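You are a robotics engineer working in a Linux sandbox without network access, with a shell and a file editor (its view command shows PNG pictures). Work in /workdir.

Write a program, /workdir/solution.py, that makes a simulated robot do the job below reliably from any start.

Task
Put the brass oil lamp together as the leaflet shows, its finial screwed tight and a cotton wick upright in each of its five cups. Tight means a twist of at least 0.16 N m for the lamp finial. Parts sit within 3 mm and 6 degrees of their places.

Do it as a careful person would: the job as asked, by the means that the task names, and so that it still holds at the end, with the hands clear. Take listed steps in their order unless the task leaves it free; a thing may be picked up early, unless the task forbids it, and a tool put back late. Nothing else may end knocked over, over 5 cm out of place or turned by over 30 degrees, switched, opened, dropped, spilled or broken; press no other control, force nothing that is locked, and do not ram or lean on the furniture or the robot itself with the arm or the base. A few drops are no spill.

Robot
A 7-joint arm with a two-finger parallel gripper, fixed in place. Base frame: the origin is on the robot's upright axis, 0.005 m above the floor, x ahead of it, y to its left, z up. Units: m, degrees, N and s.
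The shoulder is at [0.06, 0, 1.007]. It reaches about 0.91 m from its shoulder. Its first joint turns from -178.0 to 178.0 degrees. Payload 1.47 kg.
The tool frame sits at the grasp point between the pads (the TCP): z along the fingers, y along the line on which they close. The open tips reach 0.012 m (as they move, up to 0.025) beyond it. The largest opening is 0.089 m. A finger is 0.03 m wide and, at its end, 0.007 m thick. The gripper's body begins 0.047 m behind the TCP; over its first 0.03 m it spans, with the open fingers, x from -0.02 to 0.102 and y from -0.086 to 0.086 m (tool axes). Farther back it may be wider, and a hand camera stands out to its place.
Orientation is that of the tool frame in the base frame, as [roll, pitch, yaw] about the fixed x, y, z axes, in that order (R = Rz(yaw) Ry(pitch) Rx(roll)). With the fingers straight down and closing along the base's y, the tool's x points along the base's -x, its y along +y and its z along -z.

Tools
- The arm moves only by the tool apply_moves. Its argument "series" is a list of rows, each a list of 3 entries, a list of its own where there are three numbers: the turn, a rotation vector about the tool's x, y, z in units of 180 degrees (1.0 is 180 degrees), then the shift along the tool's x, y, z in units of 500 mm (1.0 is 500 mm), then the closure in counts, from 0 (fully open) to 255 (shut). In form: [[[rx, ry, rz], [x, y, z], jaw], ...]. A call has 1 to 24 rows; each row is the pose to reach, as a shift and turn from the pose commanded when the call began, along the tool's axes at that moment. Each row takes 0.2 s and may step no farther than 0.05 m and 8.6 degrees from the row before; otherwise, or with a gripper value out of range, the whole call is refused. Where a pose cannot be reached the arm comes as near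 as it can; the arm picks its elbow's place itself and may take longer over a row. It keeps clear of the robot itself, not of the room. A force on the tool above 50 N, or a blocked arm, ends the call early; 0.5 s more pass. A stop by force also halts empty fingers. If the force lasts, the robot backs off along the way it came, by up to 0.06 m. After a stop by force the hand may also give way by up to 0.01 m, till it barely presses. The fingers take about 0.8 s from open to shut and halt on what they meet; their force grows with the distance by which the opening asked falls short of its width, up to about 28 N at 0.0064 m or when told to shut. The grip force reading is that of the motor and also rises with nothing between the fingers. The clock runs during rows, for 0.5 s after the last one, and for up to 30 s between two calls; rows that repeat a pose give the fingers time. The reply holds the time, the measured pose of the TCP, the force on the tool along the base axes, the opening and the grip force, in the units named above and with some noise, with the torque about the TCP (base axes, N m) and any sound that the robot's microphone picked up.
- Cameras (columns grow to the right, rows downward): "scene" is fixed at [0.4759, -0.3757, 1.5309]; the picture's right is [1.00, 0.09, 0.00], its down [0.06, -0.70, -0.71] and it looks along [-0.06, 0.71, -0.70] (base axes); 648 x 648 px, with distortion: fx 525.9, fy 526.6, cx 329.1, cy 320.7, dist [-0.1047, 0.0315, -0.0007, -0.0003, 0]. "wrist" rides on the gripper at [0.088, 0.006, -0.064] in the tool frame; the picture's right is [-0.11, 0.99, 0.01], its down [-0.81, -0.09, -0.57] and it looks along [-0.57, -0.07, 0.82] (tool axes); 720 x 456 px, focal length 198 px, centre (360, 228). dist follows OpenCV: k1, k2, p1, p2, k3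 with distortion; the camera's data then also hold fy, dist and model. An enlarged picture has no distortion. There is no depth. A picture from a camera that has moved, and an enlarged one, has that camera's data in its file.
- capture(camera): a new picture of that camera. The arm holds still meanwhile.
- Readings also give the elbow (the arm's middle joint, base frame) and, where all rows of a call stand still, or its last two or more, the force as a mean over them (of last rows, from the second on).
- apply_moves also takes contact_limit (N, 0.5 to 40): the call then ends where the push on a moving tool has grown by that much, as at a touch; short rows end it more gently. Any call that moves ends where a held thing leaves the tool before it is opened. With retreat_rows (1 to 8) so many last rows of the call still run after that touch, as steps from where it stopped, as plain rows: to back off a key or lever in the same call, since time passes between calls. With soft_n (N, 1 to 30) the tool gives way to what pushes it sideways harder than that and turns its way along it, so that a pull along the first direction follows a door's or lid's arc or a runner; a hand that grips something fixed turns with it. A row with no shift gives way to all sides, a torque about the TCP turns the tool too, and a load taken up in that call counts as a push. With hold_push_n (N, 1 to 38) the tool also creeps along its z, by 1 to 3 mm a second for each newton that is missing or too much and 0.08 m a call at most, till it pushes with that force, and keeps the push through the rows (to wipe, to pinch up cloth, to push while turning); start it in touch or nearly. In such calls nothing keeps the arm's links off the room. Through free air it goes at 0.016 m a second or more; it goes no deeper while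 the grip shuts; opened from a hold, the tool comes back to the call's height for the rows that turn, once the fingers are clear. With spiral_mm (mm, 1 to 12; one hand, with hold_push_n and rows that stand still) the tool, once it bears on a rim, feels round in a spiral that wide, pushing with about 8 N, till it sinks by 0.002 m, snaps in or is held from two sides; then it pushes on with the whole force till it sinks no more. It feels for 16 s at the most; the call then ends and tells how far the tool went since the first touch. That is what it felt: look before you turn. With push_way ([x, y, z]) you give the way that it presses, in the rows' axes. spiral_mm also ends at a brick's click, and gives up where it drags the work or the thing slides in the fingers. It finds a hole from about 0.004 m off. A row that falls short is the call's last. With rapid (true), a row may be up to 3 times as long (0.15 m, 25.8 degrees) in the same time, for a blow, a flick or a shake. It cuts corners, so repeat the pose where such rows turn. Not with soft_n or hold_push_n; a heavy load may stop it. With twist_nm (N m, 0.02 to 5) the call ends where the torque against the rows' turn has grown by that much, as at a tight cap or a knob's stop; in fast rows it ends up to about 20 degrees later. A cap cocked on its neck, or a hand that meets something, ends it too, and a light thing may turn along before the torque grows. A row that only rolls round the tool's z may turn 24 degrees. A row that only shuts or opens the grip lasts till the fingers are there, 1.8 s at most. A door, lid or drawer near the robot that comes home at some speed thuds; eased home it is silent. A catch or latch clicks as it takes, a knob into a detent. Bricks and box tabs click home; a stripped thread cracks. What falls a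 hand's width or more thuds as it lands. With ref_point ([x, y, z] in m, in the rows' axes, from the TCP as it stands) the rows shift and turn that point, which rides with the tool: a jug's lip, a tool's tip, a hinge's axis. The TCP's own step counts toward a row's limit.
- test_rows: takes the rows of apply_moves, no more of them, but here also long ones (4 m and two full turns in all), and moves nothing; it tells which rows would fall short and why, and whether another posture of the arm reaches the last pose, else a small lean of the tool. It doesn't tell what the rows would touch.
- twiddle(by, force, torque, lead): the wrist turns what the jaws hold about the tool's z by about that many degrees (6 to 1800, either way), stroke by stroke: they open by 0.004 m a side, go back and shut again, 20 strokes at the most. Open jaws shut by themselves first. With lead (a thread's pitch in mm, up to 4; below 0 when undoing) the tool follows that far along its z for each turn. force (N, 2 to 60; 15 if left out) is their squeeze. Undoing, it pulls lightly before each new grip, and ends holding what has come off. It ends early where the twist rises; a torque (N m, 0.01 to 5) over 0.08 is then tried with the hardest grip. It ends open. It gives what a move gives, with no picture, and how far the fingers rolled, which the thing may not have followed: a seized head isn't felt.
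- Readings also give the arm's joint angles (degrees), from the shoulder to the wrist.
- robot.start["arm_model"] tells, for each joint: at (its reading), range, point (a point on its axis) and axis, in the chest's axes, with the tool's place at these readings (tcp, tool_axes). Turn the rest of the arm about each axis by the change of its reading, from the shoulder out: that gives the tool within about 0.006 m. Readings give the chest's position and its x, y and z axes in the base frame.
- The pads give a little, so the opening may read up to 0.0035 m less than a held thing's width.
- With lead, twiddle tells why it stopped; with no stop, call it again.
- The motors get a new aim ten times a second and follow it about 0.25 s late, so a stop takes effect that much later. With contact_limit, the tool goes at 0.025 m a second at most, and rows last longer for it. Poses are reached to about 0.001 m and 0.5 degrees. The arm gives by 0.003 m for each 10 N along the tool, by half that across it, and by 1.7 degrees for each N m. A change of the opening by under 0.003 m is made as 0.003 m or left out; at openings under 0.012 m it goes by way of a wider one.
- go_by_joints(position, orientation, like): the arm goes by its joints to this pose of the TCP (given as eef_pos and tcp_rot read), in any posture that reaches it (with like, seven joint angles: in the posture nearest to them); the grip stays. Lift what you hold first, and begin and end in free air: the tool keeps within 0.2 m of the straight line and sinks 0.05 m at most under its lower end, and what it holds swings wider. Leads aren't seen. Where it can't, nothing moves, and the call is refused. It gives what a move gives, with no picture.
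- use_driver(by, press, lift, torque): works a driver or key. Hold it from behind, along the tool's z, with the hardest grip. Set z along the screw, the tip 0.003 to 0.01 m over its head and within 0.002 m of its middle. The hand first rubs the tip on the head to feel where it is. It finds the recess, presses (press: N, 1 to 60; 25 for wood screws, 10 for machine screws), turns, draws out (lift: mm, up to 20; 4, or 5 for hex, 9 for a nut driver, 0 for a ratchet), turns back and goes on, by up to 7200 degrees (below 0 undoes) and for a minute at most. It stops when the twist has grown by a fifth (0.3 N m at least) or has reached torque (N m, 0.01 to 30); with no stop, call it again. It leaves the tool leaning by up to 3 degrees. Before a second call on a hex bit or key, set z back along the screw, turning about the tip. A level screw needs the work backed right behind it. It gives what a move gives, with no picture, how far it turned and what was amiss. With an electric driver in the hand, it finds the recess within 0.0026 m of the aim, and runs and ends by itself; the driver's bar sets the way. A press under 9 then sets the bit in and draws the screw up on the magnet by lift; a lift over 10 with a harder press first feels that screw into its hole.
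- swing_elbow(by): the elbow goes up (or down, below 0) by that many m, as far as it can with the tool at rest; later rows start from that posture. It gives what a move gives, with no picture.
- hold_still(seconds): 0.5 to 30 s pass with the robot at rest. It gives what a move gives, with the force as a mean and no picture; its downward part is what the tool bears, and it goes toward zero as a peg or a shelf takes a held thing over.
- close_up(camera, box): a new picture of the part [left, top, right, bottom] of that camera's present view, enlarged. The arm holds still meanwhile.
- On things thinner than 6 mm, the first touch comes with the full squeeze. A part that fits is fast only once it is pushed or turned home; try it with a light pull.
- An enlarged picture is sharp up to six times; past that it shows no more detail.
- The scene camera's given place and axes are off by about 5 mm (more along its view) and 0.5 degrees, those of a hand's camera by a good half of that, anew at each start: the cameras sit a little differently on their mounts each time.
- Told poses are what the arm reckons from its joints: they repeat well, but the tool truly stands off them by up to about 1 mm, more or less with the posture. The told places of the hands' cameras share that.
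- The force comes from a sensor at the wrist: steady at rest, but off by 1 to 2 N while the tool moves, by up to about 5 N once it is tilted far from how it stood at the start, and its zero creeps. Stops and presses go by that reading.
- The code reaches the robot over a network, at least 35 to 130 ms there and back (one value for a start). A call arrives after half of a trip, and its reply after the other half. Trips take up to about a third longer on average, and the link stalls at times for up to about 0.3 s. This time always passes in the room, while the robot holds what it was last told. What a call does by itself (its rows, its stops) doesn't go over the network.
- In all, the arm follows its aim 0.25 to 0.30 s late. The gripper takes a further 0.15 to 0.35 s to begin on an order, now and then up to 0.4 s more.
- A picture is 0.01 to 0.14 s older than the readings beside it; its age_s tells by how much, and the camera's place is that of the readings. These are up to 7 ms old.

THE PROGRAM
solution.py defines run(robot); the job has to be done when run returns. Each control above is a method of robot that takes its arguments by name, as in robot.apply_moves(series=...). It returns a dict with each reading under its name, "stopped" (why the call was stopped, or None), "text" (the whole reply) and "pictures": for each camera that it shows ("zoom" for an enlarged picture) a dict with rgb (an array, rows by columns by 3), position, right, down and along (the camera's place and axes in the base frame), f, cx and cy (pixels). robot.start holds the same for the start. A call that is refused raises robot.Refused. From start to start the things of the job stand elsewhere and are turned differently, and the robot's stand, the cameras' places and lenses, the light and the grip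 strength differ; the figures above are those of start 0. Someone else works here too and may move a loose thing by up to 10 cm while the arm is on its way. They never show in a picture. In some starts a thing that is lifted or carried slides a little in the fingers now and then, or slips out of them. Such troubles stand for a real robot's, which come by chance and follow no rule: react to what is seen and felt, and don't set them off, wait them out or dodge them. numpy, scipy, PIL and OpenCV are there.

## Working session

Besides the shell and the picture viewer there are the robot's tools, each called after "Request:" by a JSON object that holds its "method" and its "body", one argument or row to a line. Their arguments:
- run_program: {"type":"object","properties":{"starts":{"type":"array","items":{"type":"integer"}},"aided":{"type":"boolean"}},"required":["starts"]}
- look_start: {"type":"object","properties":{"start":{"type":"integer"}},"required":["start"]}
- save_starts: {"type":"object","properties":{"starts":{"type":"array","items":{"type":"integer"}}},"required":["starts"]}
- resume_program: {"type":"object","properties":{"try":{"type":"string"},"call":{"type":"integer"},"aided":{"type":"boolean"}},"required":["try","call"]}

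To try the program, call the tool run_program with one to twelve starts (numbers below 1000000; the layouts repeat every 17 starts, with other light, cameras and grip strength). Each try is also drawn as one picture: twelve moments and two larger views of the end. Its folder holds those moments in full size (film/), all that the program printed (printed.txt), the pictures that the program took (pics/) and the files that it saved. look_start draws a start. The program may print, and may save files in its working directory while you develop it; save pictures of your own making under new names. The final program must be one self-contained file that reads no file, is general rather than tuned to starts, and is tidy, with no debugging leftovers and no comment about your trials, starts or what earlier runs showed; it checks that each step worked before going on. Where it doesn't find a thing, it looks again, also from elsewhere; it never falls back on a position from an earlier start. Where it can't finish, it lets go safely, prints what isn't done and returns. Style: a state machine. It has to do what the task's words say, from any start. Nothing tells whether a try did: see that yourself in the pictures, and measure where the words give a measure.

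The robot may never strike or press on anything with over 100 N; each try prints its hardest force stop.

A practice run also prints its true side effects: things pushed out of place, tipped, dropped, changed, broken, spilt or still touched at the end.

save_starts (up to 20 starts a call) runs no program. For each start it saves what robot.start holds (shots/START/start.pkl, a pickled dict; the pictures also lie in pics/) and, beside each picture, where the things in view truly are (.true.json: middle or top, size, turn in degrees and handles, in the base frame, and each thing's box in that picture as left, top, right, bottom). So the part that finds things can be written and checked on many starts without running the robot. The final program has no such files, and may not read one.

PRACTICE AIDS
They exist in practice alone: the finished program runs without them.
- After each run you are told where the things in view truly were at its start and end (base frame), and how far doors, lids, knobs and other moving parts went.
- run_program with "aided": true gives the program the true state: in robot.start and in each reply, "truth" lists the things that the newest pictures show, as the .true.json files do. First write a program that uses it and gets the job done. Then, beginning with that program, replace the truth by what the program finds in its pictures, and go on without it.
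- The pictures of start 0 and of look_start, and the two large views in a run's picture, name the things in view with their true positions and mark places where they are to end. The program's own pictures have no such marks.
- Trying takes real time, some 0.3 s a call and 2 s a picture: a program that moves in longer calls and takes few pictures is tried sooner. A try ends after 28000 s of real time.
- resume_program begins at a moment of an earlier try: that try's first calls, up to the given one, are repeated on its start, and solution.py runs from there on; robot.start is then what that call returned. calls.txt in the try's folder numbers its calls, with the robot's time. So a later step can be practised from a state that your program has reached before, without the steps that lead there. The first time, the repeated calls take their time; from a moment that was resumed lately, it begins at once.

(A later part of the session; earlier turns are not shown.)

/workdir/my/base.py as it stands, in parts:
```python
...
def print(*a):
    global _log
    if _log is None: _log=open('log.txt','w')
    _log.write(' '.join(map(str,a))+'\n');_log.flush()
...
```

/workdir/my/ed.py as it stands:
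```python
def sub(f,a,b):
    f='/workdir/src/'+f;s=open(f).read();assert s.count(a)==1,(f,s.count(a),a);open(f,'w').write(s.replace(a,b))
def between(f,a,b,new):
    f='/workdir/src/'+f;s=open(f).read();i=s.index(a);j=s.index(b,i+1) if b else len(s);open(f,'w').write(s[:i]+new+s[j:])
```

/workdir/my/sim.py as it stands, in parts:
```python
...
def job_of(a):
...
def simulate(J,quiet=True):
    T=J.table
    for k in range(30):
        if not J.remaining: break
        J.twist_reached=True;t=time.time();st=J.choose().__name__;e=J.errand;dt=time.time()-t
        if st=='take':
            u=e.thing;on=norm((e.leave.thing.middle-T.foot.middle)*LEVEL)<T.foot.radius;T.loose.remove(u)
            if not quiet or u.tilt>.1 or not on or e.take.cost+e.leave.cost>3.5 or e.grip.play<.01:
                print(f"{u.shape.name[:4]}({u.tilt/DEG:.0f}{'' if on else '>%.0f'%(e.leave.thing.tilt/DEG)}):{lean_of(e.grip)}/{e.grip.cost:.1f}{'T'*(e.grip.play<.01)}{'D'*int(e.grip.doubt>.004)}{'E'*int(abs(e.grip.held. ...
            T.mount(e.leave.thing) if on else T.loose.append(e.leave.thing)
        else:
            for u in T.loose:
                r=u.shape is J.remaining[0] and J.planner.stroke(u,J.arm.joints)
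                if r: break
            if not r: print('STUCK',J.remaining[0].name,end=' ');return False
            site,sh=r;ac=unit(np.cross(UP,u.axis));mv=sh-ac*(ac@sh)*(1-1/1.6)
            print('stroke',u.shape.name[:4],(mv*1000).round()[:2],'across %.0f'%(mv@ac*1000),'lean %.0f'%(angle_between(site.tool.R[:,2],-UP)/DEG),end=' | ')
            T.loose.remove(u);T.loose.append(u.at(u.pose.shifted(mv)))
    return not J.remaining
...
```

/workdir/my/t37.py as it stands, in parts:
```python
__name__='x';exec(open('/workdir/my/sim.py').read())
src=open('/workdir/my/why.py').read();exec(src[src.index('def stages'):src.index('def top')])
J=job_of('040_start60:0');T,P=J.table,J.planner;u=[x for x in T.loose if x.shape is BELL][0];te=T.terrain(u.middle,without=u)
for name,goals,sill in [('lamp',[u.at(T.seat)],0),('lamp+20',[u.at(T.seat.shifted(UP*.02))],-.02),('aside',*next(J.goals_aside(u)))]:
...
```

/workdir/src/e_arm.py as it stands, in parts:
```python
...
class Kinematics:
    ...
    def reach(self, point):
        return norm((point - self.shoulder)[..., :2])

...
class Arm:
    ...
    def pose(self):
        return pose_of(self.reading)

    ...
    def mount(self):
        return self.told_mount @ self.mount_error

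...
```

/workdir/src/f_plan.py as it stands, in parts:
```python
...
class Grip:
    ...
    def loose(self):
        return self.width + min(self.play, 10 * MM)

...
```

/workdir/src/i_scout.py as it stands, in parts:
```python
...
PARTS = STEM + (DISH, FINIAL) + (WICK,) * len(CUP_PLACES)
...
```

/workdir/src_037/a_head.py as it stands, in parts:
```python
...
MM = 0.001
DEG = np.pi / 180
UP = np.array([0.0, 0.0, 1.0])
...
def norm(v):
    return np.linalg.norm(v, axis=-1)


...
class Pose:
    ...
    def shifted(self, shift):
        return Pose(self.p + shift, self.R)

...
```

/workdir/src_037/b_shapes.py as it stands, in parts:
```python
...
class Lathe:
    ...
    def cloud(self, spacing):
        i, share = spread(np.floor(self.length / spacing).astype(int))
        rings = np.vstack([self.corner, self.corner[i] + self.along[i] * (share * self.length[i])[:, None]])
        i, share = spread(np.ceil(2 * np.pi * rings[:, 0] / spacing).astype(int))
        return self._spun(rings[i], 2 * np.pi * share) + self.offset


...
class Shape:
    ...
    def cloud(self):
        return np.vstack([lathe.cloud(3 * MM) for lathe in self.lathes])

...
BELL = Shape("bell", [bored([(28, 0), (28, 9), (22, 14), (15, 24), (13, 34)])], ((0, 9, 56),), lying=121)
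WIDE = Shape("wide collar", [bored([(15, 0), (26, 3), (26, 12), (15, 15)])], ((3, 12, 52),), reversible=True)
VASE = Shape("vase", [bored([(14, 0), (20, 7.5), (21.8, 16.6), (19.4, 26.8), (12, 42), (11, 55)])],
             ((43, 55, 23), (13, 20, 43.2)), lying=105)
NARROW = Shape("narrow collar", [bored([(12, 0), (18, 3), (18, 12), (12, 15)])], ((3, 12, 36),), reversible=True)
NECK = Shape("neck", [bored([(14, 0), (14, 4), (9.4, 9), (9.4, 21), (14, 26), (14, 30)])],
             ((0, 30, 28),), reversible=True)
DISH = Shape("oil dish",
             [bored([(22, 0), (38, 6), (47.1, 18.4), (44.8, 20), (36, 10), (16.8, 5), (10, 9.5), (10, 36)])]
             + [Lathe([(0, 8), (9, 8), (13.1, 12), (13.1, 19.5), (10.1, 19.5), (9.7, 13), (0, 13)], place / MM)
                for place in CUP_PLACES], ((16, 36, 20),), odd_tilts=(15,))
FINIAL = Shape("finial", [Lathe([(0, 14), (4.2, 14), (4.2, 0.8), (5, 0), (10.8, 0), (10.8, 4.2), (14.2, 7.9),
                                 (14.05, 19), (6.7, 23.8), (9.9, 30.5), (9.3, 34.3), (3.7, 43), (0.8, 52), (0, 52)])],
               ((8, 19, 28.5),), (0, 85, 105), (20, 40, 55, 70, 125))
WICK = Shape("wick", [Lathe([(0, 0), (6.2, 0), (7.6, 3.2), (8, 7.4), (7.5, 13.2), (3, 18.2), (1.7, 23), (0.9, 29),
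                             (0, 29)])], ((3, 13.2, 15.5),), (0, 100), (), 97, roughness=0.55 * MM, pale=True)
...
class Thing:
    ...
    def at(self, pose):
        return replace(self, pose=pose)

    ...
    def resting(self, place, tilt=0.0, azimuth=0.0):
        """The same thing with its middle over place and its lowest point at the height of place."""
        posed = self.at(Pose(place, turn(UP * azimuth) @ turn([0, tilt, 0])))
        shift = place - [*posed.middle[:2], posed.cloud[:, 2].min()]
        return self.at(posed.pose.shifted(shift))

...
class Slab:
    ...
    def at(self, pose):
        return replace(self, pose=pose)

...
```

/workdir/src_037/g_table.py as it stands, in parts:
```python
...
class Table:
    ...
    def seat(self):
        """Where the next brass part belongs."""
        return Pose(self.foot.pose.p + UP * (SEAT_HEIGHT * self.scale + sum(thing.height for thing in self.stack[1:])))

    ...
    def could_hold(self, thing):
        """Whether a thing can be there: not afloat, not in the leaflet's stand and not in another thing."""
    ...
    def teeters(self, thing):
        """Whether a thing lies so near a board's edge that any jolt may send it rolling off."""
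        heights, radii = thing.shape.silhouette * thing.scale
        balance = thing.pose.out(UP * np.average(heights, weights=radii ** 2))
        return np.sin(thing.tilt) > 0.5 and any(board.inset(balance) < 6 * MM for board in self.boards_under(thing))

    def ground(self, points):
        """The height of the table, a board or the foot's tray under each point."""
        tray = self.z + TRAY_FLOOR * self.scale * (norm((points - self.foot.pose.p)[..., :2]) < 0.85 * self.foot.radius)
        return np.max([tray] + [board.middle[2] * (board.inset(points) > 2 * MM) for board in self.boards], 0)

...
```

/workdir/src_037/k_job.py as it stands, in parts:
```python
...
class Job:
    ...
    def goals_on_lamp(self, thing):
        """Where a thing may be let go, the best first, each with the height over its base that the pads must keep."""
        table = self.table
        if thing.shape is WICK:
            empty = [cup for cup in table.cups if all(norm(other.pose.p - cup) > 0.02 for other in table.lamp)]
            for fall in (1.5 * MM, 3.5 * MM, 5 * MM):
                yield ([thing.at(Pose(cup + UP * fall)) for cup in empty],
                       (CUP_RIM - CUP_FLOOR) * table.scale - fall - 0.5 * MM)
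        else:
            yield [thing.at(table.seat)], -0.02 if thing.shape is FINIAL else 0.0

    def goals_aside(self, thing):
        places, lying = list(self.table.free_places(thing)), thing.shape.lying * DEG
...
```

```bash
cd /workdir && python - <<'E'
exec(open('my/ed.py').read())
sub('k_job.py','''        else:
            yield [thing.at(table.seat)], -0.02 if thing.shape is FINIAL else 0.0
''','''        elif thing.shape is FINIAL:
            yield [thing.at(table.seat)], -0.02
        else:
            for slide in (0.0, 12 * MM, 30 * MM):
                yield [thing.at(table.seat.shifted(UP * slide))], -slide
''')
E
cat > my/drop.py <<'E'
__name__='x';exec(open('/workdir/my/sim.py').read())
def clearance(T,u):
    P=np.vstack([t.cloud for t in T.lamp+T.loose+[T.leaflet]]);P=P[norm(P-u.middle)<.08]
    return KDTree(P).query(u.cloud)[0].min() if len(P) else 1
CASES=[(BELL,121),(BELL,180),(VASE,105),(VASE,180),(NECK,90),(WIDE,90),(NARROW,90),(FINIAL,108),(WICK,97),(WIDE,0),(VASE,80),(DISH,0)]
RUNS=[r for r in sorted(os.listdir('runs')) if r[:3] in('037','040') and r not in('040_start56','040_start60')]
def case(seed):
    rng=np.random.default_rng(seed);a=rng.choice(RUNS)
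    J=job_of(a+':0');T=J.table;sh,tilt=CASES[seed%len(CASES)]
    for s in PARTS[:PARTS.index(sh)]:
        u=[x for x in T.loose if x.shape is s][0];T.loose.remove(u);T.mount(u.at(T.seat))
    old=[x for x in T.loose if x.shape is sh];T.loose=[x for x in T.loose if x.shape is not sh and not T.teeters(x)];u0=old[0]
    J.order=J.order[:len(T.mounted)+1]
    while 1:
        p=u0.middle+rng.uniform(0,1)*(T.foot.middle-u0.middle)+rng.normal(0,.07,3);p[2]=T.ground(p)
        if norm(p-T.foot.pose.p)<T.foot.radius: continue
        u=u0.resting(p,tilt*DEG,rng.uniform(0,7))
        if T.could_hold(u) and .002<clearance(T,u) and abs((u.cloud[:,2]-T.ground(u.cloud)).min())<1e-4 and .26<J.arm.model.reach(p)<.78: break
    T.loose.append(u);print(seed,sh.name[:4],tilt,'r%.2f'%J.arm.model.reach(p),'cl%.0f'%(1000*clearance(T,u)),end=': ');return J
if 'drop' in sys.argv[0]:
  for seed in map(int,sys.argv[1:]):
    print('OK' if simulate(case(seed),False) else 'FAIL',flush=True)
E
sed -i 's/for k in range(30):/for k in range(len(J.remaining)+5):/' my/sim.py; timeout 570 bash my/par.sh my/drop.py $(seq 0 71) | cut -c1-230
```

```text
0 bell 121 r0.56 cl0: bell(121):80/1.3,2.1,3.6 2s | OK
1 bell 180 r0.55 cl0: bell(180>121):-160/2.1,0.6,0.5 2s | bell(121):80/2.6,1.6,3.5 1s | OK
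2 vase 105 r0.45 cl0: vase(105):-60/2.1,1.4,1.0 2s | OK
3 vase 180 r0.50 cl0: vase(180>105):130/2.2,0.8,0.9 2s | vase(105):70/1.9,0.5,2.0 2s | OK
4 neck 90 r0.47 cl0: neck(90):50/3.3T,1.7,2.2 1s | OK
5 wide 90 r0.32 cl0: wide(90):80/1.9,1.2,3.2 1s | OK
6 narr 90 r0.40 cl0: narr(90):70/1.9,0.5,3.0 1s | OK
7 fini 108 r0.58 cl0: fini(108):80/2.2,2.2,2.9 1s | OK
8 wick 97 r0.54 cl0: wick(97):100/2.4,2.2,2.5 1s | OK
9 wide 0 r0.55 cl0: wide(0):-40/1.5,0.8,1.3 1s | OK
10 vase 80 r0.52 cl0: vase(80):70/1.8,0.6,1.9 3s | OK
11 oil  0 r0.48 cl0: oil (0):0/0.9,0.5,1.0 2s | OK
12 bell 121 r0.33 cl0: bell(121>121):100/1.5,1.1,0.6 1s | bell(121):80/2.3,0.8,4.1 1s | OK
13 bell 180 r0.50 cl0: bell(180>121):140/1.9,1.2,0.7 1s | bell(121>121):90/1.4,0.5,0.4 1s | bell(121>121):90/1.4,0.5,0.4 1s | bell(121>121):90/1.4,0.5,0.4 1s | bell(121>121):90/1.4,0.5,0.4 1s | bell(121>121):90/1.4,0.5,0.4 1s | FA
14 vase 105 r0.47 cl0: vase(105):90/2.4,3.5,2.6 3s | OK
15 vase 180 r0.58 cl0: vase(180>105):-150/2.5,1.2,0.6 3s | vase(105):-60/2.1,2.8,1.1 2s | OK
16 neck 90 r0.46 cl0: neck(90>0):40/2.1,0.7,1.5 2s | neck(0):-50/1.1,0.7,1.1 1s | OK
17 wide 90 r0.46 cl0: wide(90):-60/1.6,0.8,0.9 1s | OK
18 narr 90 r0.42 cl0: narr(90):70/1.8,0.8,3.0 1s | OK
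19 fini 108 r0.38 cl0: fini(108):60/1.6,0.6,2.5 1s | OK
20 wick 97 r0.45 cl0: wick(97):100/2.5,0.9,2.8 1s | OK
21 wide 0 r0.32 cl0: wide(0):-40/1.7,1.4,1.2 1s | OK
22 vase 80 r0.45 cl0: vase(80):70/1.6,0.6,2.1 3s | OK
23 oil  0 r0.67 cl0: oil (0):20/0.9,0.4,1.1 3s | OK
24 bell 121 r0.59 cl0: bell(121>121):100/1.4,0.9,0.5 2s | bell(121):80/2.2,0.5,3.4 0s | OK
25 bell 180 r0.51 cl0: bell(180>121):-160/2.0,1.0,0.5 2s | bell(121):80/2.3,1.0,3.2 0s | OK
26 vase 105 r0.57 cl0: vase(105):-50/1.9,3.0n,1.2 2s | OK
27 vase 180 r0.55 cl0: vase(180>105):140/2.2,0.4,1.1 2s | vase(105):-60/1.9,1.6,1.0 2s | OK
28 neck 90 r0.32 cl0: neck(90):80/1.5,2.0,3.1 1s | OK
29 wide 90 r0.30 cl0: wide(90):70/1.8,0.9,3.3 1s | OK
30 narr 90 r0.55 cl0: narr(90):90/1.6,1.3,2.5 1s | OK
31 fini 108 r0.50 cl0: fini(108>90):70/1.3,0.7,0.5 1s | fini(90):-60/1.3,0.8,1.5 3s | OK
32 wick 97 r0.34 cl0: STUCK wick FAIL
33 wide 0 r0.31 cl0: wide(0):-40/2.3,1.2,1.2 1s | OK
34 vase 80 r0.61 cl0: vase(80):-60/1.8,1.4,1.0 3s | OK
35 oil  0 r0.62 cl0: oil (0):0/0.9,0.5,1.1 2s | OK
36 bell 121 r0.59 cl0: bell(121>121):100/1.4,0.9,0.6 1s | bell(121):80/2.2,0.5,3.4 0s | OK
37 bell 180 r0.34 cl0: bell(180>121):150/2.0,1.4,0.7 1s | bell(121):90/1.5,0.5,3.2 1s | OK
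38 vase 105 r0.51 cl0: vase(105):100/2.1,1.0,2.4 1s | OK
39 vase 180 r0.42 cl0: vase(180>105):140/2.4,0.7,1.0 3s | vase(105):80/1.9,0.4,2.5 2s | OK
40 neck 90 r0.50 cl0: neck(90):-60/2.2,1.1,1.1 2s | OK
41 wide 90 r0.33 cl0: wide(90):90/1.9,0.9,3.2 1s | OK
42 narr 90 r0.53 cl0: narr(90):90/1.6,1.8,2.3 1s | OK
43 fini 108 r0.50 cl0: fini(108):60/1.5,1.2,2.2 1s | OK
44 wick 97 r0.52 cl0: STUCK wick FAIL
45 wide 0 r0.27 cl0: wide(0>0):-20/1.6,4.2,0.3 2s | wide(0):-40/1.7,0.6,1.1 1s | OK
46 vase 80 r0.61 cl0: vase(80):90/1.7,0.7,2.3 4s | OK
47 oil  0 r0.29 cl0: oil (0):-40/1.0,0.6,1.0 1s | OK
48 bell 121 r0.55 cl0: bell(121):90/1.5,0.8,3.2 1s | OK
49 bell 180 r0.64 cl0: bell(180>121):130/1.7,0.8,0.7 1s | bell(121):80/2.2,0.5,3.2 0s | OK
50 vase 105 r0.55 cl0: vase(105):90/1.9,0.7,2.0 2s | OK
51 vase 180 r0.66 cl0: vase(180>105):-150/2.3,0.6,0.7 3s | vase(105):90/1.8,0.8,2.4 2s | OK
52 neck 90 r0.46 cl0: neck(90):80/1.6,1.8,2.3 1s | OK
53 wide 90 r0.70 cl0: wide(90):90/2.3,2.2,2.0 1s | OK
54 narr 90 r0.58 cl0: narr(90):90/1.8,0.6,2.5 1s | OK
55 fini 108 r0.57 cl0: fini(108>90):-120/1.8,0.8,0.3 1s | fini(90):-60/1.5,0.9,1.5 2s | OK
56 wick 97 r0.58 cl0: wick(97):100/2.6,0.5,2.4 1s | OK
57 wide 0 r0.54 cl0: wide(0):-40/2.2,1.4,1.2 1s | OK
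58 vase 80 r0.33 cl0: vase(80):50/1.5,0.7,2.2 3s | OK
59 oil  0 r0.69 cl0: oil (0):20/0.9,0.6,1.1 3s | OK
60 bell 121 r0.62 cl0: bell(121>121):-130/1.8,2.5,0.5 1s | bell(121>121):-110/1.6,0.6,0.4 1s | bell(121>121):-110/1.6,0.6,0.4 1s | bell(121>121):-110/1.6,0.6,0.4 1s | bell(121>121):-110/1.6,0.6,0.4 1s | bell(121>121):-110/1.6,0.6,
61 bell 180 r0.43 cl0: bell(180>121):130/1.7,0.6,0.8 1s | bell(121):80/2.2,0.5,3.4 0s | OK
62 vase 105 r0.50 cl0: vase(105):-50/2.1,3.4n,1.2 2s | OK
63 vase 180 r0.28 cl0: vase(180>105):130/2.4,0.9,1.0 2s | vase(105):-60/2.1,2.0,1.1 2s | OK
64 neck 90 r0.47 cl0: neck(90):70/1.2,0.6,2.2 2s | OK
65 wide 90 r0.37 cl0: wide(90):-60/1.9,2.7,0.9 1s | OK
66 narr 90 r0.42 cl0: narr(90):90/1.9,1.4,2.2 1s | OK
67 fini 108 r0.73 cl0: fini(108):-60/1.3,1.5,1.6 1s | OK
68 wick 97 r0.48 cl0: wick(97):100/2.6,1.3,2.2 1s | OK
69 wide 0 r0.50 cl0: wide(0):-40/2.1,0.9,1.3 1s | OK
70 vase 80 r0.46 cl0: vase(80):80/1.7,5.2,3.3 2s | OK
71 oil  0 r0.60 cl0: oil (0):0/0.9,0.5,1.0 2s | OK
```

```bash
cd /workdir && ls src my && wc -l src/*.py && cat my/build.sh && cat my/drop.py
```

```text
my:
a.png
aid.py
all.txt
b.png
base.py
brief.py
build.sh
cal.py
collect.py
collect2.py
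drop.py
ed.py
exp0.py
exp1.py
exp2.py
exp3.py
exp4.py
exp5.py
geo.py
m0.png
m1.png
m2.png
mont.py
nasty.py
off.py
par.sh
prof.py
rect.py
res.py
show.py
sim.py
t1.py
t10.py
t11.py
t12.py
t2.py
t20.py
t21.py
t22.py
t23.py
t3.py
t30.py
t31.py
t32.py
t33.py
t34.py
t35.py
t36.py
t37.py
t4.py
t5.py
t6.py
t7.py
t8.py
t9.py
trace.py
v1.py
v2.py
why.py

src:
a_head.py
b_shapes.py
c_view.py
d_fit.py
e_arm.py
f_plan.py
g_table.py
h_find.py
i_scout.py
j_skills.py
k_job.py
   114 src/a_head.py
   346 src/b_shapes.py
   168 src/c_view.py
   118 src/d_fit.py
   218 src/e_arm.py
   295 src/f_plan.py
   133 src/g_table.py
   199 src/h_find.py
   244 src/i_scout.py
   219 src/j_skills.py
   172 src/k_job.py
  2226 total
#!/bin/bash
cd /workdir; cat src/*.py my/trace.py "$@" > solution.py; python3 -m pyflakes solution.py 2>/dev/null | head; python3 -c "compile(open('/workdir/solution.py').read(),'s','exec')"
__name__='x';exec(open('/workdir/my/sim.py').read())
def clearance(T,u):
    P=np.vstack([t.cloud for t in T.lamp+T.loose+[T.leaflet]]);P=P[norm(P-u.middle)<.08]
    return KDTree(P).query(u.cloud)[0].min() if len(P) else 1
CASES=[(BELL,121),(BELL,180),(VASE,105),(VASE,180),(NECK,90),(WIDE,90),(NARROW,90),(FINIAL,108),(WICK,97),(WIDE,0),(VASE,80),(DISH,0)]
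RUNS=[r for r in sorted(os.listdir('runs')) if r[:3] in('037','040') and r not in('040_start56','040_start60')]
def case(seed):
    rng=np.random.default_rng(seed);a=rng.choice(RUNS)
    J=job_of(a+':0');T=J.table;sh,tilt=CASES[seed%len(CASES)]
    for s in PARTS[:PARTS.index(sh)]:
        u=[x for x in T.loose if x.shape is s][0];T.loose.remove(u);T.mount(u.at(T.seat))
    old=[x for x in T.loose if x.shape is sh];T.loose=[x for x in T.loose if x.shape is not sh and not T.teeters(x)];u0=old[0]
    J.order=J.order[:len(T.mounted)+1]
    while 1:
        p=u0.middle+rng.uniform(0,1)*(T.foot.middle-u0.middle)+rng.normal(0,.07,3);p[2]=T.ground(p)
        if norm(p-T.foot.pose.p)<T.foot.radius: continue
        u=u0.resting(p,tilt*DEG,rng.uniform(0,7))
        if T.could_hold(u) and .002<clearance(T,u) and abs((u.cloud[:,2]-T.ground(u.cloud)).min())<1e-4 and .26<J.arm.model.reach(p)<.78: break
    T.loose.append(u);print(seed,sh.name[:4],tilt,'r%.2f'%J.arm.model.reach(p),'cl%.0f'%(1000*clearance(T,u)),end=': ');return J
if 'drop' in sys.argv[0]:
  for seed in map(int,sys.argv[1:]):
    print('OK' if simulate(case(seed),False) else 'FAIL',flush=True)
```

```bash
cd /workdir && cat src/f_plan.py
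```

```text
# ---------------------------------------------------------------- choosing grips

class Terrain:
    """Heights of the given point clouds round a place, as seen along the way by which the hand comes
    and goes. So where the hand clears these heights, its whole way is clear."""
    CELL = 1.5 * MM
    MARGINS = np.array([3, 6, 9, 15, 24, 39, 60]) * MM

    def __init__(self, clouds, centre, floor, way=UP, from_above=None, radius=0.42):
        self.centre, self.way, self.side = centre, way, int(2 * radius / self.CELL)
        self.from_above = from_above       # where a slanted way turns upward, this terrain takes over
        heights = np.full((self.side, self.side), floor, np.float32)
        for cloud in clouds:
            cloud = cloud[abs(self._offsets(cloud)).max(1) < radius - self.MARGINS[-1] - 3 * self.CELL]
            np.maximum.at(heights.ravel(), self._cells(cloud), cloud[:, 2].astype(np.float32))
        self.levels = []
        for growth in np.diff(self.MARGINS, prepend=0):
            heights = cv2.dilate(heights, disc(2 * round(growth / self.CELL) + 1))
            self.levels.append(heights.ravel())

    def _offsets(self, points):
        offsets = points - self.centre
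        return offsets[..., :2] - offsets[..., 2:] * self.way[:2]

    def _cells(self, points):
        cells = np.clip(self._offsets(points) / self.CELL + self.side / 2, 0, self.side - 1).astype(np.int32)
        return cells[..., 0] * self.side + cells[..., 1]

    def room(self, points, gap):
        """For each set of points, the widest sideways margin within which they stay gap above everything."""
        cells, z = self._cells(points), (points[..., 2] - gap).astype(np.float32)
        room = np.zeros(points.shape[:-2])
        for margin, heights in zip(self.MARGINS, self.levels):
            clear = (heights[cells] <= z).all(-1)
            if not clear.any():
                break
            room = np.where(clear, margin, room)
        return room


@dataclass(frozen=True, eq=False)
class Grip:
    held: Thing                # the thing in the tool frame
    width: float
    cost: float
    play: float = 17 * MM      # how much wider than that the fingers open
    doubt: float = 3 * MM      # how much wider than that the thing may turn out

    @property
    def wide(self):
        return self.width + self.play

    @property
    def loose(self):
        return self.width + min(self.play, 10 * MM)

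    def tool(self, thing, roll):
        return thing.pose @ Pose(np.zeros(3), turn(UP * roll)) @ self.held.pose.inverse()


@dataclass(frozen=True, eq=False)
class Site:
    """Where the hand takes or leaves a thing, its way up from there, and the arm's posture high above."""
    thing: Thing
    tool: Pose
    way: np.ndarray
    joints: np.ndarray
    cost: float


@dataclass(frozen=True, eq=False)
class Errand:
    thing: Thing
    grip: Grip
    take: Site
    leave: Site

    @property
    def cost(self):
        return self.grip.cost + self.take.cost + self.leave.cost


@lru_cache(None)
def hand_at(millimetres):
    return Hand(millimetres * MM)


def side_grips(thing, goal, sill):
    """Sound ways to hold a thing with its axis between the pads. The pads stay above what it lies on,
    and at the goal they stay more than sill above its lowest point."""
    heights, radii = thing.shape.silhouette * thing.scale
    x, depth = (v.ravel() * MM for v in np.meshgrid(np.arange(-14, 15, 2), np.arange(-1, 20, 0.5)))
    for band, lean in itertools.product(thing.shape.bands, np.arange(-170, 181, 10) * DEG):
        low, high, width = np.array(band) * MM * thing.scale
        R = tool_axes(0, lean).T
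        pad, half = Hand(width).boxes[0]
        places = np.column_stack([x, 0 * x, fingertip(width) - depth]) - R[:, 2] * (low + high) / 2
        spare = np.inf
        for tilt, least in ((thing.tilt, 0), (goal.tilt, sill)):
            slant = min((np.angle(np.exp(1j * (lean + side * tilt))) for side in (1, -1)), key=lambda a: abs(a - 0.3))
            up = tool_axes(0, slant)[2]
            lowest = places @ up + (thing.shape.cloud @ R.T @ up).min() * thing.scale
            pad_end = min((fingertip(width) - back) * up[2] for back in (0, 18 * MM)) - half[0] * abs(up[0])
            spare = np.minimum(spare, pad_end - lowest - least if -65 < slant / DEG < 105 else 0)
        if spare.max() < 2 * MM:
            continue

        def inset(points):
            return (half[::2] - abs(points[:, ::2] + (places - pad.p)[:, None, ::2])).min(-1)

        bulge = np.flatnonzero(radii > width / 2 + 0.4 * MM)[::2]
        chords = np.sqrt(radii[bulge] ** 2 - width ** 2 / 4) * np.linspace(-1, 1, 15)[:, None]
        wider = (chords[..., None] * R[:, 0] + np.outer(heights[bulge], R[:, 2])).reshape(-1, 3)
        straight = heights[(heights >= low) & (heights <= high) & (radii > width / 2 - 0.4 * MM)]
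        insets = inset(np.outer(straight, R[:, 2]))
        span = np.where(insets > 0.5 * MM, straight, 0).max(1) - np.where(insets > 0.5 * MM, straight, 1).min(1)
        sound = (inset(wider) < -0.8 * MM).all(1) & (insets.max(1) > 3 * MM) & (span > 3 * MM) & (spare > 2 * MM)
        cost = (4 / np.clip(insets.max(1) / MM, 1, 11) + 6 / np.clip(span / MM, 1, 12) + 0.3 * (lean / 1.6) ** 2
                + abs(x) * 5 + 0.3 / np.clip(spare / MM, 1, 6))
        choices = [sound & (spare > least * MM) for least in (2, 5, 8)] + [sound & (x * np.sign(lean) < -9 * MM)]
        for k in {np.where(choice, cost, np.inf).argmin() for choice in choices if choice.any()}:
            yield Grip(thing.at(Pose(places[k], R)), width, cost[k])


def end_grips(thing):
    """Ways to hold a thing by its two ends."""
    face = thing.shape.silhouette[1, [0, -1]].min() * thing.scale
    for side, x, depth in itertools.product((1, -1), np.array([-9, 0, 9]) * MM, np.array([-2, 1, 4, 8]) * MM):
        if depth + 0.6 * face > 4 * MM:
            R = turn([side * 90 * DEG, 0, 0])
            place = np.array([x, 0, fingertip(thing.height) - depth]) - R[:, 2] * thing.height / 2
            yield Grip(thing.at(Pose(place, R)), thing.height, 1.5 + abs(x) * 20 + 15 * MM / (depth + face))


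def tray_grips(wick, foot):
    """Ways to take a wick by its ball, however it lies, with the pads' corners closing along the foot's tray."""
    low, high, width = np.array(WICK.bands[0]) * MM * wick.scale
    ball = wick.pose.out(UP * (low + high) / 2)
    out = unit((ball - foot.pose.p) * LEVEL)
    for side, lean, aside in itertools.product((1, -1), np.arange(25, 60, 10) * DEG, np.arange(-4, 4) * MM):
        R = tool_axes(np.arctan2(side * out[1], side * out[0]), -side * lean)
        corner = Pose(ball + aside * out, R).at_height(foot.pose.p[2] + TRAY_FLOOR * foot.scale + 1.2 * MM)
        tool = corner.shifted(-R @ [side * PAD_HALF_WIDTH, 0, fingertip(width)])
        x, _, z = corner.into(ball)
        inset = min(-side * x, -z)
        if inset > MM:
            yield Grip(wick.at(tool.inverse() @ wick.pose), width, 1 + 8 * MM / inset, doubt=wick.height - width)


def grips_for(thing, goal, sill, foot):
    grips = list(side_grips(thing, goal, sill))
    if min(np.sin(thing.tilt), np.sin(goal.tilt)) > 0.8:
        grips += end_grips(thing)
    if thing.shape is WICK and np.sin(goal.tilt) > 0.8 and norm(thing.middle - foot.pose.p) < foot.radius:
        grips += tray_grips(thing, foot)
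    grips += [replace(grip, play=6 * MM, cost=grip.cost + 1.2) for grip in grips]
    return sorted(grips, key=lambda grip: grip.cost)


class Planner:
    """Finds a grip with which the hand can take a thing and leave it at a goal without touching anything else."""
    ROLLS = np.arange(0, 360, 6) * DEG
    PORCH = 0.07               # height over a site at which the hand stops on its way

    def __init__(self, model, table):
        self.model, self.table = model, table
        self.shunned = []          # poses of the tool at which something went wrong

    def misgivings(self, tools):
        """A cost that grows steeply with how often something went wrong at, over or under each pose."""
        return np.array([sum(norm((bad.p - tool.p) * LEVEL) < 0.03 and abs(bad.R - tool.R).max() < 0.4
                             for bad in self.shunned) for tool in tools]) ** 3

    def aloft(self, tool, held=None):
        """The same pose at the height where the hand and what it holds pass over everything."""
        points = np.vstack([hand_at(30).fingers, hand_at(30).body] + ([held.cloud] if held else []))
        return tool.at_height(self.table.ceiling + 25 * MM - (points @ tool.R[2]).min())

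    def ascent(self, tool, way, held):
        """The two poses by which the hand goes aloft: along that way, then straight up, as far as the arm's
        length allows."""
        height = self.aloft(tool, held).p[2]
        porch = tool.shifted(way * min(self.PORCH, height - tool.p[2]))
        return self.model.drawn_in(porch), self.model.drawn_in(porch.at_height(height))

    def site(self, grip, thing, terrain, opening, coming_from):
        """The best way for the hand, opened that far, to be at thing with this grip; None if there is none."""
        tools = [grip.tool(thing, roll) for roll in self.ROLLS]
        return self.best_site(thing, tools, terrain, (grip.width, opening), coming_from)

    def best_site(self, thing, tools, terrain, openings, coming_from):
        tools, costs = np.array(tools), np.zeros(len(tools))
        shut, hand = (hand_at(round(opening / MM)) for opening in openings)
        for points, gap, least in ((shut.fingers, MM, 3 * MM), (hand.body, 5 * MM, 6 * MM), (hand.fingers, MM, 3 * MM)):
            room = terrain.room(np.array([tool.out(points) for tool in tools]), gap)
            tools, costs = tools[room >= least], (costs + (least + 2 * MM) / (room + 4 * MM))[room >= least]
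            if not len(tools):
                return None
        way, terrain = terrain.way, terrain.from_above or terrain
        porches, tops = zip(*(self.ascent(tool, way, thing.at(tool.inverse() @ thing.pose)) for tool in tools))
        joints, strain, links = self.model.postures(tools)
        for poses in [tools] + [[low.shifted(share * (top.p - low.p)) for low, top in zip(porches, tops)]
                                for share in (0, 0.25, 0.5, 0.75, 1)]:
            lower = joints
            joints, more, links = self.model.postures(poses, lower)
            usable = (abs(joints - lower).max(1) < 35 * DEG) & (terrain.room(links, 55 * MM) >= 60 * MM)
            for k, (pose, tool) in enumerate(zip(poses, tools)):
                if usable[k] and norm((pose.p - tool.p) * LEVEL) > MM:
                    points = np.vstack([pose.out(hand.fingers), pose.out(hand.body), thing.cloud + pose.p - tool.p])
                    usable[k] = terrain.room(points, 10 * MM) >= 15 * MM
            cramped = terrain.room(links, 85 * MM) < 60 * MM
            strain = np.where(usable, np.maximum(strain, more + 1.5 * cramped), np.inf)
        costs += strain + self.misgivings(tools) + 0.12 * norm((joints - coming_from)[:, 4:])
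        best = costs.argmin()
        return Site(thing, tools[best], way, joints[best], costs[best]) if costs[best] < np.inf else None

    def route(self, start, start_joints, goal, goal_joints, held):
        """Rows of a sweep round the shoulder, aloft, that ends in the given posture; None if there is none."""
        share = np.linspace(0, 1, 25)
        bearings, reaches = (np.interp(share, (0, 1), measure(np.array([start.p, goal.p])))
                             for measure in (self.model.bearing, self.model.reach))
        near = start_joints + share[:, None] * (goal_joints - start_joints)
        least = np.angle(complex(*goal.R[:2, 1]) * complex(*start.R[:2, 1]).conjugate())
        best, lowest = None, np.inf
        for spin, detour in itertools.product((least, least - np.copysign(2 * np.pi, least)),
                                              (0, -0.06, 0.06, -0.12, 0.12, -0.2, 0.2, -0.28)):
            unspun = Pose(goal.p, turn(-UP * spin) @ goal.R)
            poses = []
            for s, bearing, reach in zip(share, bearings, reaches + detour * np.sin(np.pi * share)):
                between = start.toward(unspun, s)
                pose = Pose(self.model.shoulder + reach * heading(bearing), turn(UP * spin * s) @ between.R)
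                poses.append(pose.at_height(max(between.p[2], self.aloft(pose, held).p[2])))
            joints, strain, _ = self.model.postures(poses[1:-1], near[1:-1])
            jump = abs(np.diff([start_joints, *joints, goal_joints], axis=0)[:, 3:]).max()
            cost = strain.mean() + 3 * abs(detour) + 0.2 * abs(spin) + jump
            if jump < 40 * DEG and cost < lowest:
                best, lowest = [start, *poses[1:-1], goal], cost
        return best

    def stopovers(self, start, goal, held, depth=3):
        """Postures between two others such that swinging from one to the next keeps the hand aloft."""
        middle = (start + goal) / 2
        before, pose, after = (self.model.forward(joints)[0] for joints in (start, middle, goal))
        sag = self.aloft(pose, held).p[2] - pose.p[2]
        if depth == 0 or (sag < 8 * MM and norm(pose.p - (before.p + after.p) / 2) < 0.12
                          and abs(goal - start)[4:6].max() < 90 * DEG):
            return []
        middle[5] = np.copysign(max(abs(middle[5]), 25 * DEG), middle[5])     # a straight wrist is singular
        pose = self.model.forward(middle)[0]
        while self.aloft(pose, held).p[2] + 0.01 * depth > pose.p[2] and middle[1] > -60 * DEG:
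            middle[1] -= DEG
            pose = self.model.forward(middle)[0]
        return self.stopovers(start, middle, held, depth - 1) + [middle] + self.stopovers(middle, goal, held, depth - 1)

    def plan(self, thing, goals, joints, sill=0.0):
        """The cheapest errand that brings a thing to one of the goals, or None."""
        here = self.table.terrain(thing.middle, without=thing)
        ends = [(goal, self.table.terrain(goal.middle, without=thing)) for goal in goals]
        starts = [thing, thing.flipped()] if thing.shape.reversible else [thing]
        best = None
        for grip in grips_for(thing, goals[0], sill, self.table.foot):
            if best and grip.cost + 1 > best.cost:
                break
            take = cheapest(self.site(grip, start, here, grip.wide, joints) for start in starts)
            if take and not (best and grip.cost + take.cost > best.cost):
                leave = cheapest(self.site(grip, goal, there, grip.loose, take.joints) for goal, there in ends)
                best = cheapest([best, leave and Errand(thing, grip, take, leave)])
        return best

    def stroke(self, thing, joints):
        """How the shut fingertips, set on a lying thing's crest, can roll it toward open ground:
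        their site and their shift, or None."""
        crest = thing.cloud[thing.cloud[:, 2] > thing.cloud[:, 2].max() - 0.5 * MM].mean(0)
        terrain = self.table.terrain(thing.middle, without=thing)
        for roll in self.table.ways_out(thing):
            tools, shift = [], 1.6 * roll                  # the crest runs ahead of the middle
            start = crest + unit(roll) * (PAD_HALF_WIDTH - 3 * MM) - shift / 2
            for way, lean in itertools.product((roll, -roll), np.arange(-49, 50, 7) * DEG):
                R = tool_axes(np.arctan2(way[1], way[0]), 0) @ turn([lean, 0, 0])
                tools.append(Pose(start - R @ [0, 7 * MM * np.sign(lean), fingertip(0)], R))
            tools = [tool for tool in tools if self.best_site(thing, [tool.shifted(shift)], terrain, (0, 0), joints)]
            site = tools and self.best_site(thing, tools, terrain, (0, 0), joints)
            if site:
                return site, shift
        return None


def first(options):
    return next(filter(None, options), None)


def cheapest(options):
    return min(filter(None, options), key=lambda option: option.cost, default=None)
```

```bash
cd /workdir && cat src/g_table.py src/k_job.py
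```

```text
# ---------------------------------------------------------------- what is known of the table

def overlap(a, b):
    """Whether two things would take up the same space."""
    if norm(a.middle - b.middle) > a.extent + b.extent:
        return False
    small, large = sorted((a, b), key=lambda thing: thing.extent)
    points = large.pose.into(small.cloud + 0.3 * (small.middle - small.cloud)) / large.scale
    return np.mean(norm(points[:, :2]) < np.interp(points[:, 2], *large.shape.silhouette, 0, 0)) > 0.1


class Table:
    def __init__(self, foot, shoulder):
        self.foot, self.boards, self.leaflet, self.shoulder = foot, [], None, shoulder
        self.loose = []            # things that lie about
        self.phantoms = []         # things that a closer look did not confirm
        self.mounted = []          # things on the lamp, in the foot's frame
        self.column = Lathe([(0, -100), (65, -100), (65, 60), (0, 60)], shoulder / MM).cloud(4 * MM)

    @property
    def z(self):
        return self.foot.pose.p[2]

    @property
    def scale(self):
        return self.foot.scale

    @property
    def lamp(self):
        return [self.foot] + [thing.at(self.foot.pose @ thing.pose) for thing in self.mounted]

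    @property
    def stack(self):
        """The foot and the brass parts on it, from the bottom up."""
        return [thing for thing in self.lamp if thing.shape is not WICK]

    @property
    def seat(self):
        """Where the next brass part belongs."""
        return Pose(self.foot.pose.p + UP * (SEAT_HEIGHT * self.scale + sum(thing.height for thing in self.stack[1:])))

    @property
    def whole_lamp(self):
        """The stack as one thing."""
        lathes = [lathe.placed(self.foot.pose.into(thing.pose.out(lathe.offset * self.scale)) / self.scale)
                  for thing in self.stack for lathe in thing.shape.lathes]
        return replace(self.foot, shape=Shape("lamp", lathes))

    @property
    def cups(self):
        """The floors of the mounted dish's cups."""
        return [floor for thing in self.stack if thing.shape is DISH
                for floor in thing.pose.out((CUP_PLACES + UP * CUP_FLOOR) * self.scale)]

    def mount(self, thing):
        self.mounted.append(thing.at(self.foot.pose.inverse() @ thing.pose))

    def clouds(self, without=None):
        clouds = [item.cloud for item in self.boards + self.lamp + self.loose if item is not without]
        return clouds + [self.leaflet.cloud + 1.5 * MM * self.leaflet.pose.R[:, 2]]

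    @property
    def ceiling(self):
        leaflet = self.leaflet.corners[:, 2].max() if self.leaflet else self.z + 0.29
        return max(leaflet, self.foot.top[2] + (FINIAL.height * self.scale if self.cups else 0))

    def terrain(self, centre, without=None):
        """The ground round a place. The way up from it is vertical, but leads outward from under the dish."""
        terrain, offset = Terrain(self.clouds(without) + [self.column], centre, self.z), centre - self.foot.pose.p
        if not self.cups or norm(offset) > self.foot.radius:
            return terrain
        return Terrain([thing.cloud for thing in self.lamp + self.loose if thing is not without],
                       centre, self.z, UP + 0.8 * unit(offset * LEVEL), terrain)

    def could_hold(self, thing):
        """Whether a thing can be there: not afloat, not in the leaflet's stand and not in another thing."""
        forward = unit(self.leaflet.pose.R[:, 2] * [1, 1, 0])
        offset = thing.middle - self.leaflet.points([0, -1])
        in_stand = abs(offset @ self.leaflet.pose.R[:, 0]) < self.leaflet.half[0] + 6 * MM and offset @ forward < 6 * MM
        return (not in_stand and -7 * MM < thing.cloud[:, 2].min() - self.z < 20 * MM
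                and not any(overlap(thing, other) for other in self.loose)
                and not any(other.shape is thing.shape and norm(other.middle - thing.middle) < 5 * MM
                            for other in self.phantoms))

    def free_places(self, thing):
        """On each board, the place for a thing that is most open and easy to reach."""
        others = [other for other in self.loose + [self.foot] if other is not thing]
        for board in self.boards:
            places = board.cloud[board.inset(board.cloud) > thing.extent + 15 * MM]
            room = np.min([norm((places - other.middle)[:, :2]) - other.radius for other in others], 0)
            yield places[(np.minimum(room, 0.13) - 0.3 * abs(norm((places - self.shoulder)[:, :2]) - 0.5)).argmax()]

    def ways_out(self, thing):
        """Shifts by which a lying thing can be rolled to where it has more room, the best first. They keep
        it on its board, and close to the ground between boards and leaflet, which is surely table."""
        if np.sin(thing.tilt) < 0.7:
            return []
        points, floor = np.vstack(self.clouds(thing)), thing.cloud[:, 2].min() + 6 * MM
        shifts = np.outer([0, 8, -8, 16, -16, 28, -28], MM * unit(np.cross(UP, thing.axis)))
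        places = thing.middle + shifts
        room = np.minimum(KDTree(points[points[:, 2] > floor, :2]).query(places[:, :2])[0], thing.radius + 0.03)
        merit = room - 0.15 * norm(places - self.foot.pose.p) - 0.1 * norm(shifts)
        sides = ConvexHull(np.vstack([slab.corners for slab in self.boards + [self.leaflet]])[:, :2]).equations
        margins = [25 * MM - (places[:, :2] @ sides[:, :2].T + sides[:, 2]).max(1)]
        margins += [board.inset(places) - thing.radius for board in self.boards_under(thing)]
        sound = np.all([margin >= min(margin[0], 0) for margin in margins], 0) & (merit > merit[0])
        return shifts[sound][np.argsort(-merit[sound])]

    def boards_under(self, thing):
        return [board for board in self.boards
                if board.inset(thing.middle) > -thing.extent and thing.cloud[:, 2].min() > board.middle[2] - 6 * MM]

    def teeters(self, thing):
        """Whether a thing lies so near a board's edge that any jolt may send it rolling off."""
        heights, radii = thing.shape.silhouette * thing.scale
        balance = thing.pose.out(UP * np.average(heights, weights=radii ** 2))
        return np.sin(thing.tilt) > 0.5 and any(board.inset(balance) < 6 * MM for board in self.boards_under(thing))

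    def ground(self, points):
        """The height of the table, a board or the foot's tray under each point."""
        tray = self.z + TRAY_FLOOR * self.scale * (norm((points - self.foot.pose.p)[..., :2]) < 0.85 * self.foot.radius)
        return np.max([tray] + [board.middle[2] * (board.inset(points) > 2 * MM) for board in self.boards], 0)

    def grounded(self, thing):
        """The thing set exactly onto what it rests on, if it was seen nearly so or sunk into it."""
        if np.sin(thing.tilt) < 2.5 * DEG * thing.roughness / Shape.roughness:
            thing = thing.at(thing.pose.turned(swing(thing.axis, UP * thing.axis[2]), thing.middle))
        ground = self.ground(thing.cloud)
        gap = (thing.cloud[:, 2] - ground).min()
        sunk = gap < 0 and self.ground(thing.middle) == ground.max()
        return thing.at(thing.pose.shifted(-UP * gap)) if abs(gap) < 4 * MM or sunk else thing


# ---------------------------------------------------------------- the job

MOST_ATTEMPTS = 12             # detours and setbacks for one part
DETOUR_COST = 5                # of putting a part down and taking it anew, in the planner's measure


class Job:
    """The state machine. Each state is a method that returns the next state, or None at the end."""

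    def __init__(self, robot):
        self.arm = Arm(robot)
        self.table = Table(Thing(FOOT, Pose(UP * ROUGH_TABLE_HEIGHT), 1.0), self.arm.model.shoulder)
        self.mover = Mover(self.arm, self.table)
        self.planner = self.mover.planner
        self.scout, self.fitter = Scout(self.mover, self.table), Fitter(self.mover, self.table)
        self.order = list(PARTS)   # as the leaflet has them, once it is read
        self.errand = None
        self.last_seen = None      # where a part was left or lost
        self.deliveries = 0        # of the part in the hand
        self.twist_reached = False
        self.attempts = Counter()

    @property
    def remaining(self):
        return self.order[len(self.table.mounted):]

    @property
    def finial_loose(self):
        below, top = ([None] + self.table.stack)[-2:]
        return top.shape is FINIAL and not (self.twist_reached and top.pose.p[2] < below.top[2] + 2 * MM)

    def run(self):
        state = self.get_bearings
        while state:
            TRACE("STATE", (state.__name__, self.arm.reading["time"]))
            try:
                state = state()
            except (Setback, ValueError, cv2.error) as setback:
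                print(f"Setback: {setback}.")
                TRACE("SETBACK", setback)
                state = self.once_more(self.recover)

    def once_more(self, state):
        self.attempts[len(self.remaining)] += 1
        return state if self.attempts[len(self.remaining)] < MOST_ATTEMPTS else self.finish

    def get_bearings(self):
        self.scout.measure_foot()
        self.order[:len(STEM)] = self.scout.read_leaflet()
        return self.search

    def search(self):
        shape, last_seen, self.last_seen = self.remaining[0], self.last_seen, None
        self.scout.search(shape, last_seen)
        if all(thing.shape is not shape for thing in self.table.loose):
            self.table.phantoms.clear()
            raise Setback(f"the {shape.name} isn't to be seen")
        return self.choose

    def choose(self):
        """Plans how to bring the next part to the lamp, or else to where it is easier to take.
        What is about to fall off a board is first put in a safer place."""
        TRACE("store", self)
        table, self.errand = self.table, None
        if self.finial_loose:
            return self.tighten
        if not self.remaining:
            return self.finish
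        things = sorted((thing for thing in table.loose if thing.shape is self.remaining[0]), key=lambda thing: -thing.tilt)
        if not things or self.last_seen is not None:
            return self.search
        rescues = (self.plan(thing, self.goals_aside) for thing in table.loose if table.teeters(thing))
        self.errand = first(rescues) or first(self.errand_for(thing) for thing in things)
        TRACE("errand", self.errand)
        return self.take if self.errand else self.work_free

    def errand_for(self, thing):
        direct = self.plan(thing, self.goals_on_lamp)
        surcharge = DETOUR_COST * (1 + self.attempts[len(self.remaining)] / 2)
        detour = None if direct and direct.cost < surcharge + 2 else self.plan(thing, self.goals_aside)
        return direct if not detour or (direct and direct.cost < detour.cost + surcharge) else detour

    def plan(self, thing, ends):
        return first(self.planner.plan(thing, goals, self.arm.joints, sill) for goals, sill in ends(thing))

    def goals_on_lamp(self, thing):
        """Where a thing may be let go, the best first, each with the height over its base that the pads must keep."""
        table = self.table
        if thing.shape is WICK:
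            empty = [cup for cup in table.cups if all(norm(other.pose.p - cup) > 0.02 for other in table.lamp)]
            for fall in (1.5 * MM, 3.5 * MM, 5 * MM):
                yield ([thing.at(Pose(cup + UP * fall)) for cup in empty],
                       (CUP_RIM - CUP_FLOOR) * table.scale - fall - 0.5 * MM)
        elif thing.shape is FINIAL:
            yield [thing.at(table.seat)], -0.02
        else:
            for slide in (0.0, 12 * MM, 30 * MM):
                yield [thing.at(table.seat.shifted(UP * slide))], -slide

    def goals_aside(self, thing):
        places, lying = list(self.table.free_places(thing)), thing.shape.lying * DEG
        for tilt, fall in ((0, 0), (lying, 0), (lying, 3 * MM)) if places else ():
            yield [thing.resting(place + UP * fall, tilt, self.arm.model.bearing(place) + side * 100 * DEG)
                   for place in places for side in (1, -1)], 0.0

    def work_free(self):
        """Moves a part that can't be gripped away from what is next to it."""
        shape = self.remaining[0]
        stroke = first(self.planner.stroke(thing, self.arm.joints) for thing in self.table.loose if thing.shape is shape)
        if not stroke:
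            raise Setback(f"the {shape.name} can't be gripped")
        self.fitter.stroke(*stroke)
        self.last_seen = self.arm.pose.p
        return self.once_more(self.search)

    def take(self):
        self.fitter.take(self.errand)
        self.deliveries = 0
        to_lamp = norm((self.errand.leave.thing.middle - self.table.foot.middle) * LEVEL) < self.table.foot.radius
        return self.deliver if to_lamp else self.set_aside

    def deliver(self):
        self.deliveries += 1
        skills = {WICK: self.fitter.plant, FINIAL: self.fitter.perch}
        skills.get(self.errand.thing.shape, self.fitter.thread)(self.errand)
        return self.inspect

    def set_aside(self):
        self.fitter.put_down(self.errand.grip, self.errand.leave)
        self.last_seen = self.errand.leave.thing.middle
        return self.once_more(self.inspect)

    def tighten(self):
        self.twist_reached = self.fitter.tighten(self.table.stack[-1])
        return self.once_more(self.inspect)

    def inspect(self):
        self.scout.review_lamp(self.order)
        return self.choose

    def recover(self):
        """Backs off after a setback. A part in the hand gets a second try and then goes back where it was."""
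        arm, errand, place = self.arm, self.errand, self.arm.pose.p
        if self.table.leaflet is None:
            return self.get_bearings
        if errand:
            self.planner.shunned.append(min(errand.take.tool, errand.leave.tool, key=lambda tool: norm((tool.p - place)[:2])))
            if arm.held and arm.opening > errand.grip.width / 2:
                if self.deliveries == 1:
                    return self.deliver
                self.errand = replace(errand, leave=errand.take)
                return self.set_aside
            arm.held, self.errand = None, None
            arm.set_opening(max(arm.opening, errand.grip.loose))
        self.last_seen = place
        return self.inspect

    def finish(self):
        try:
            if self.arm.held:
                self.fitter.put_down(self.errand.grip, self.errand.take)
            self.mover.rise()
            self.mover.relax(self.arm.joints[0])
        except Setback as setback:
            print(f"While withdrawing: {setback}.")
        undone = [f"the {shape.name} isn't in its place" for shape in self.remaining]
        undone += ["the finial isn't tight"] * self.finial_loose
        print("Not done: " + "; ".join(undone) + "." if undone else "The lamp is put together.")


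def run(robot):
    Job(robot).run()
```

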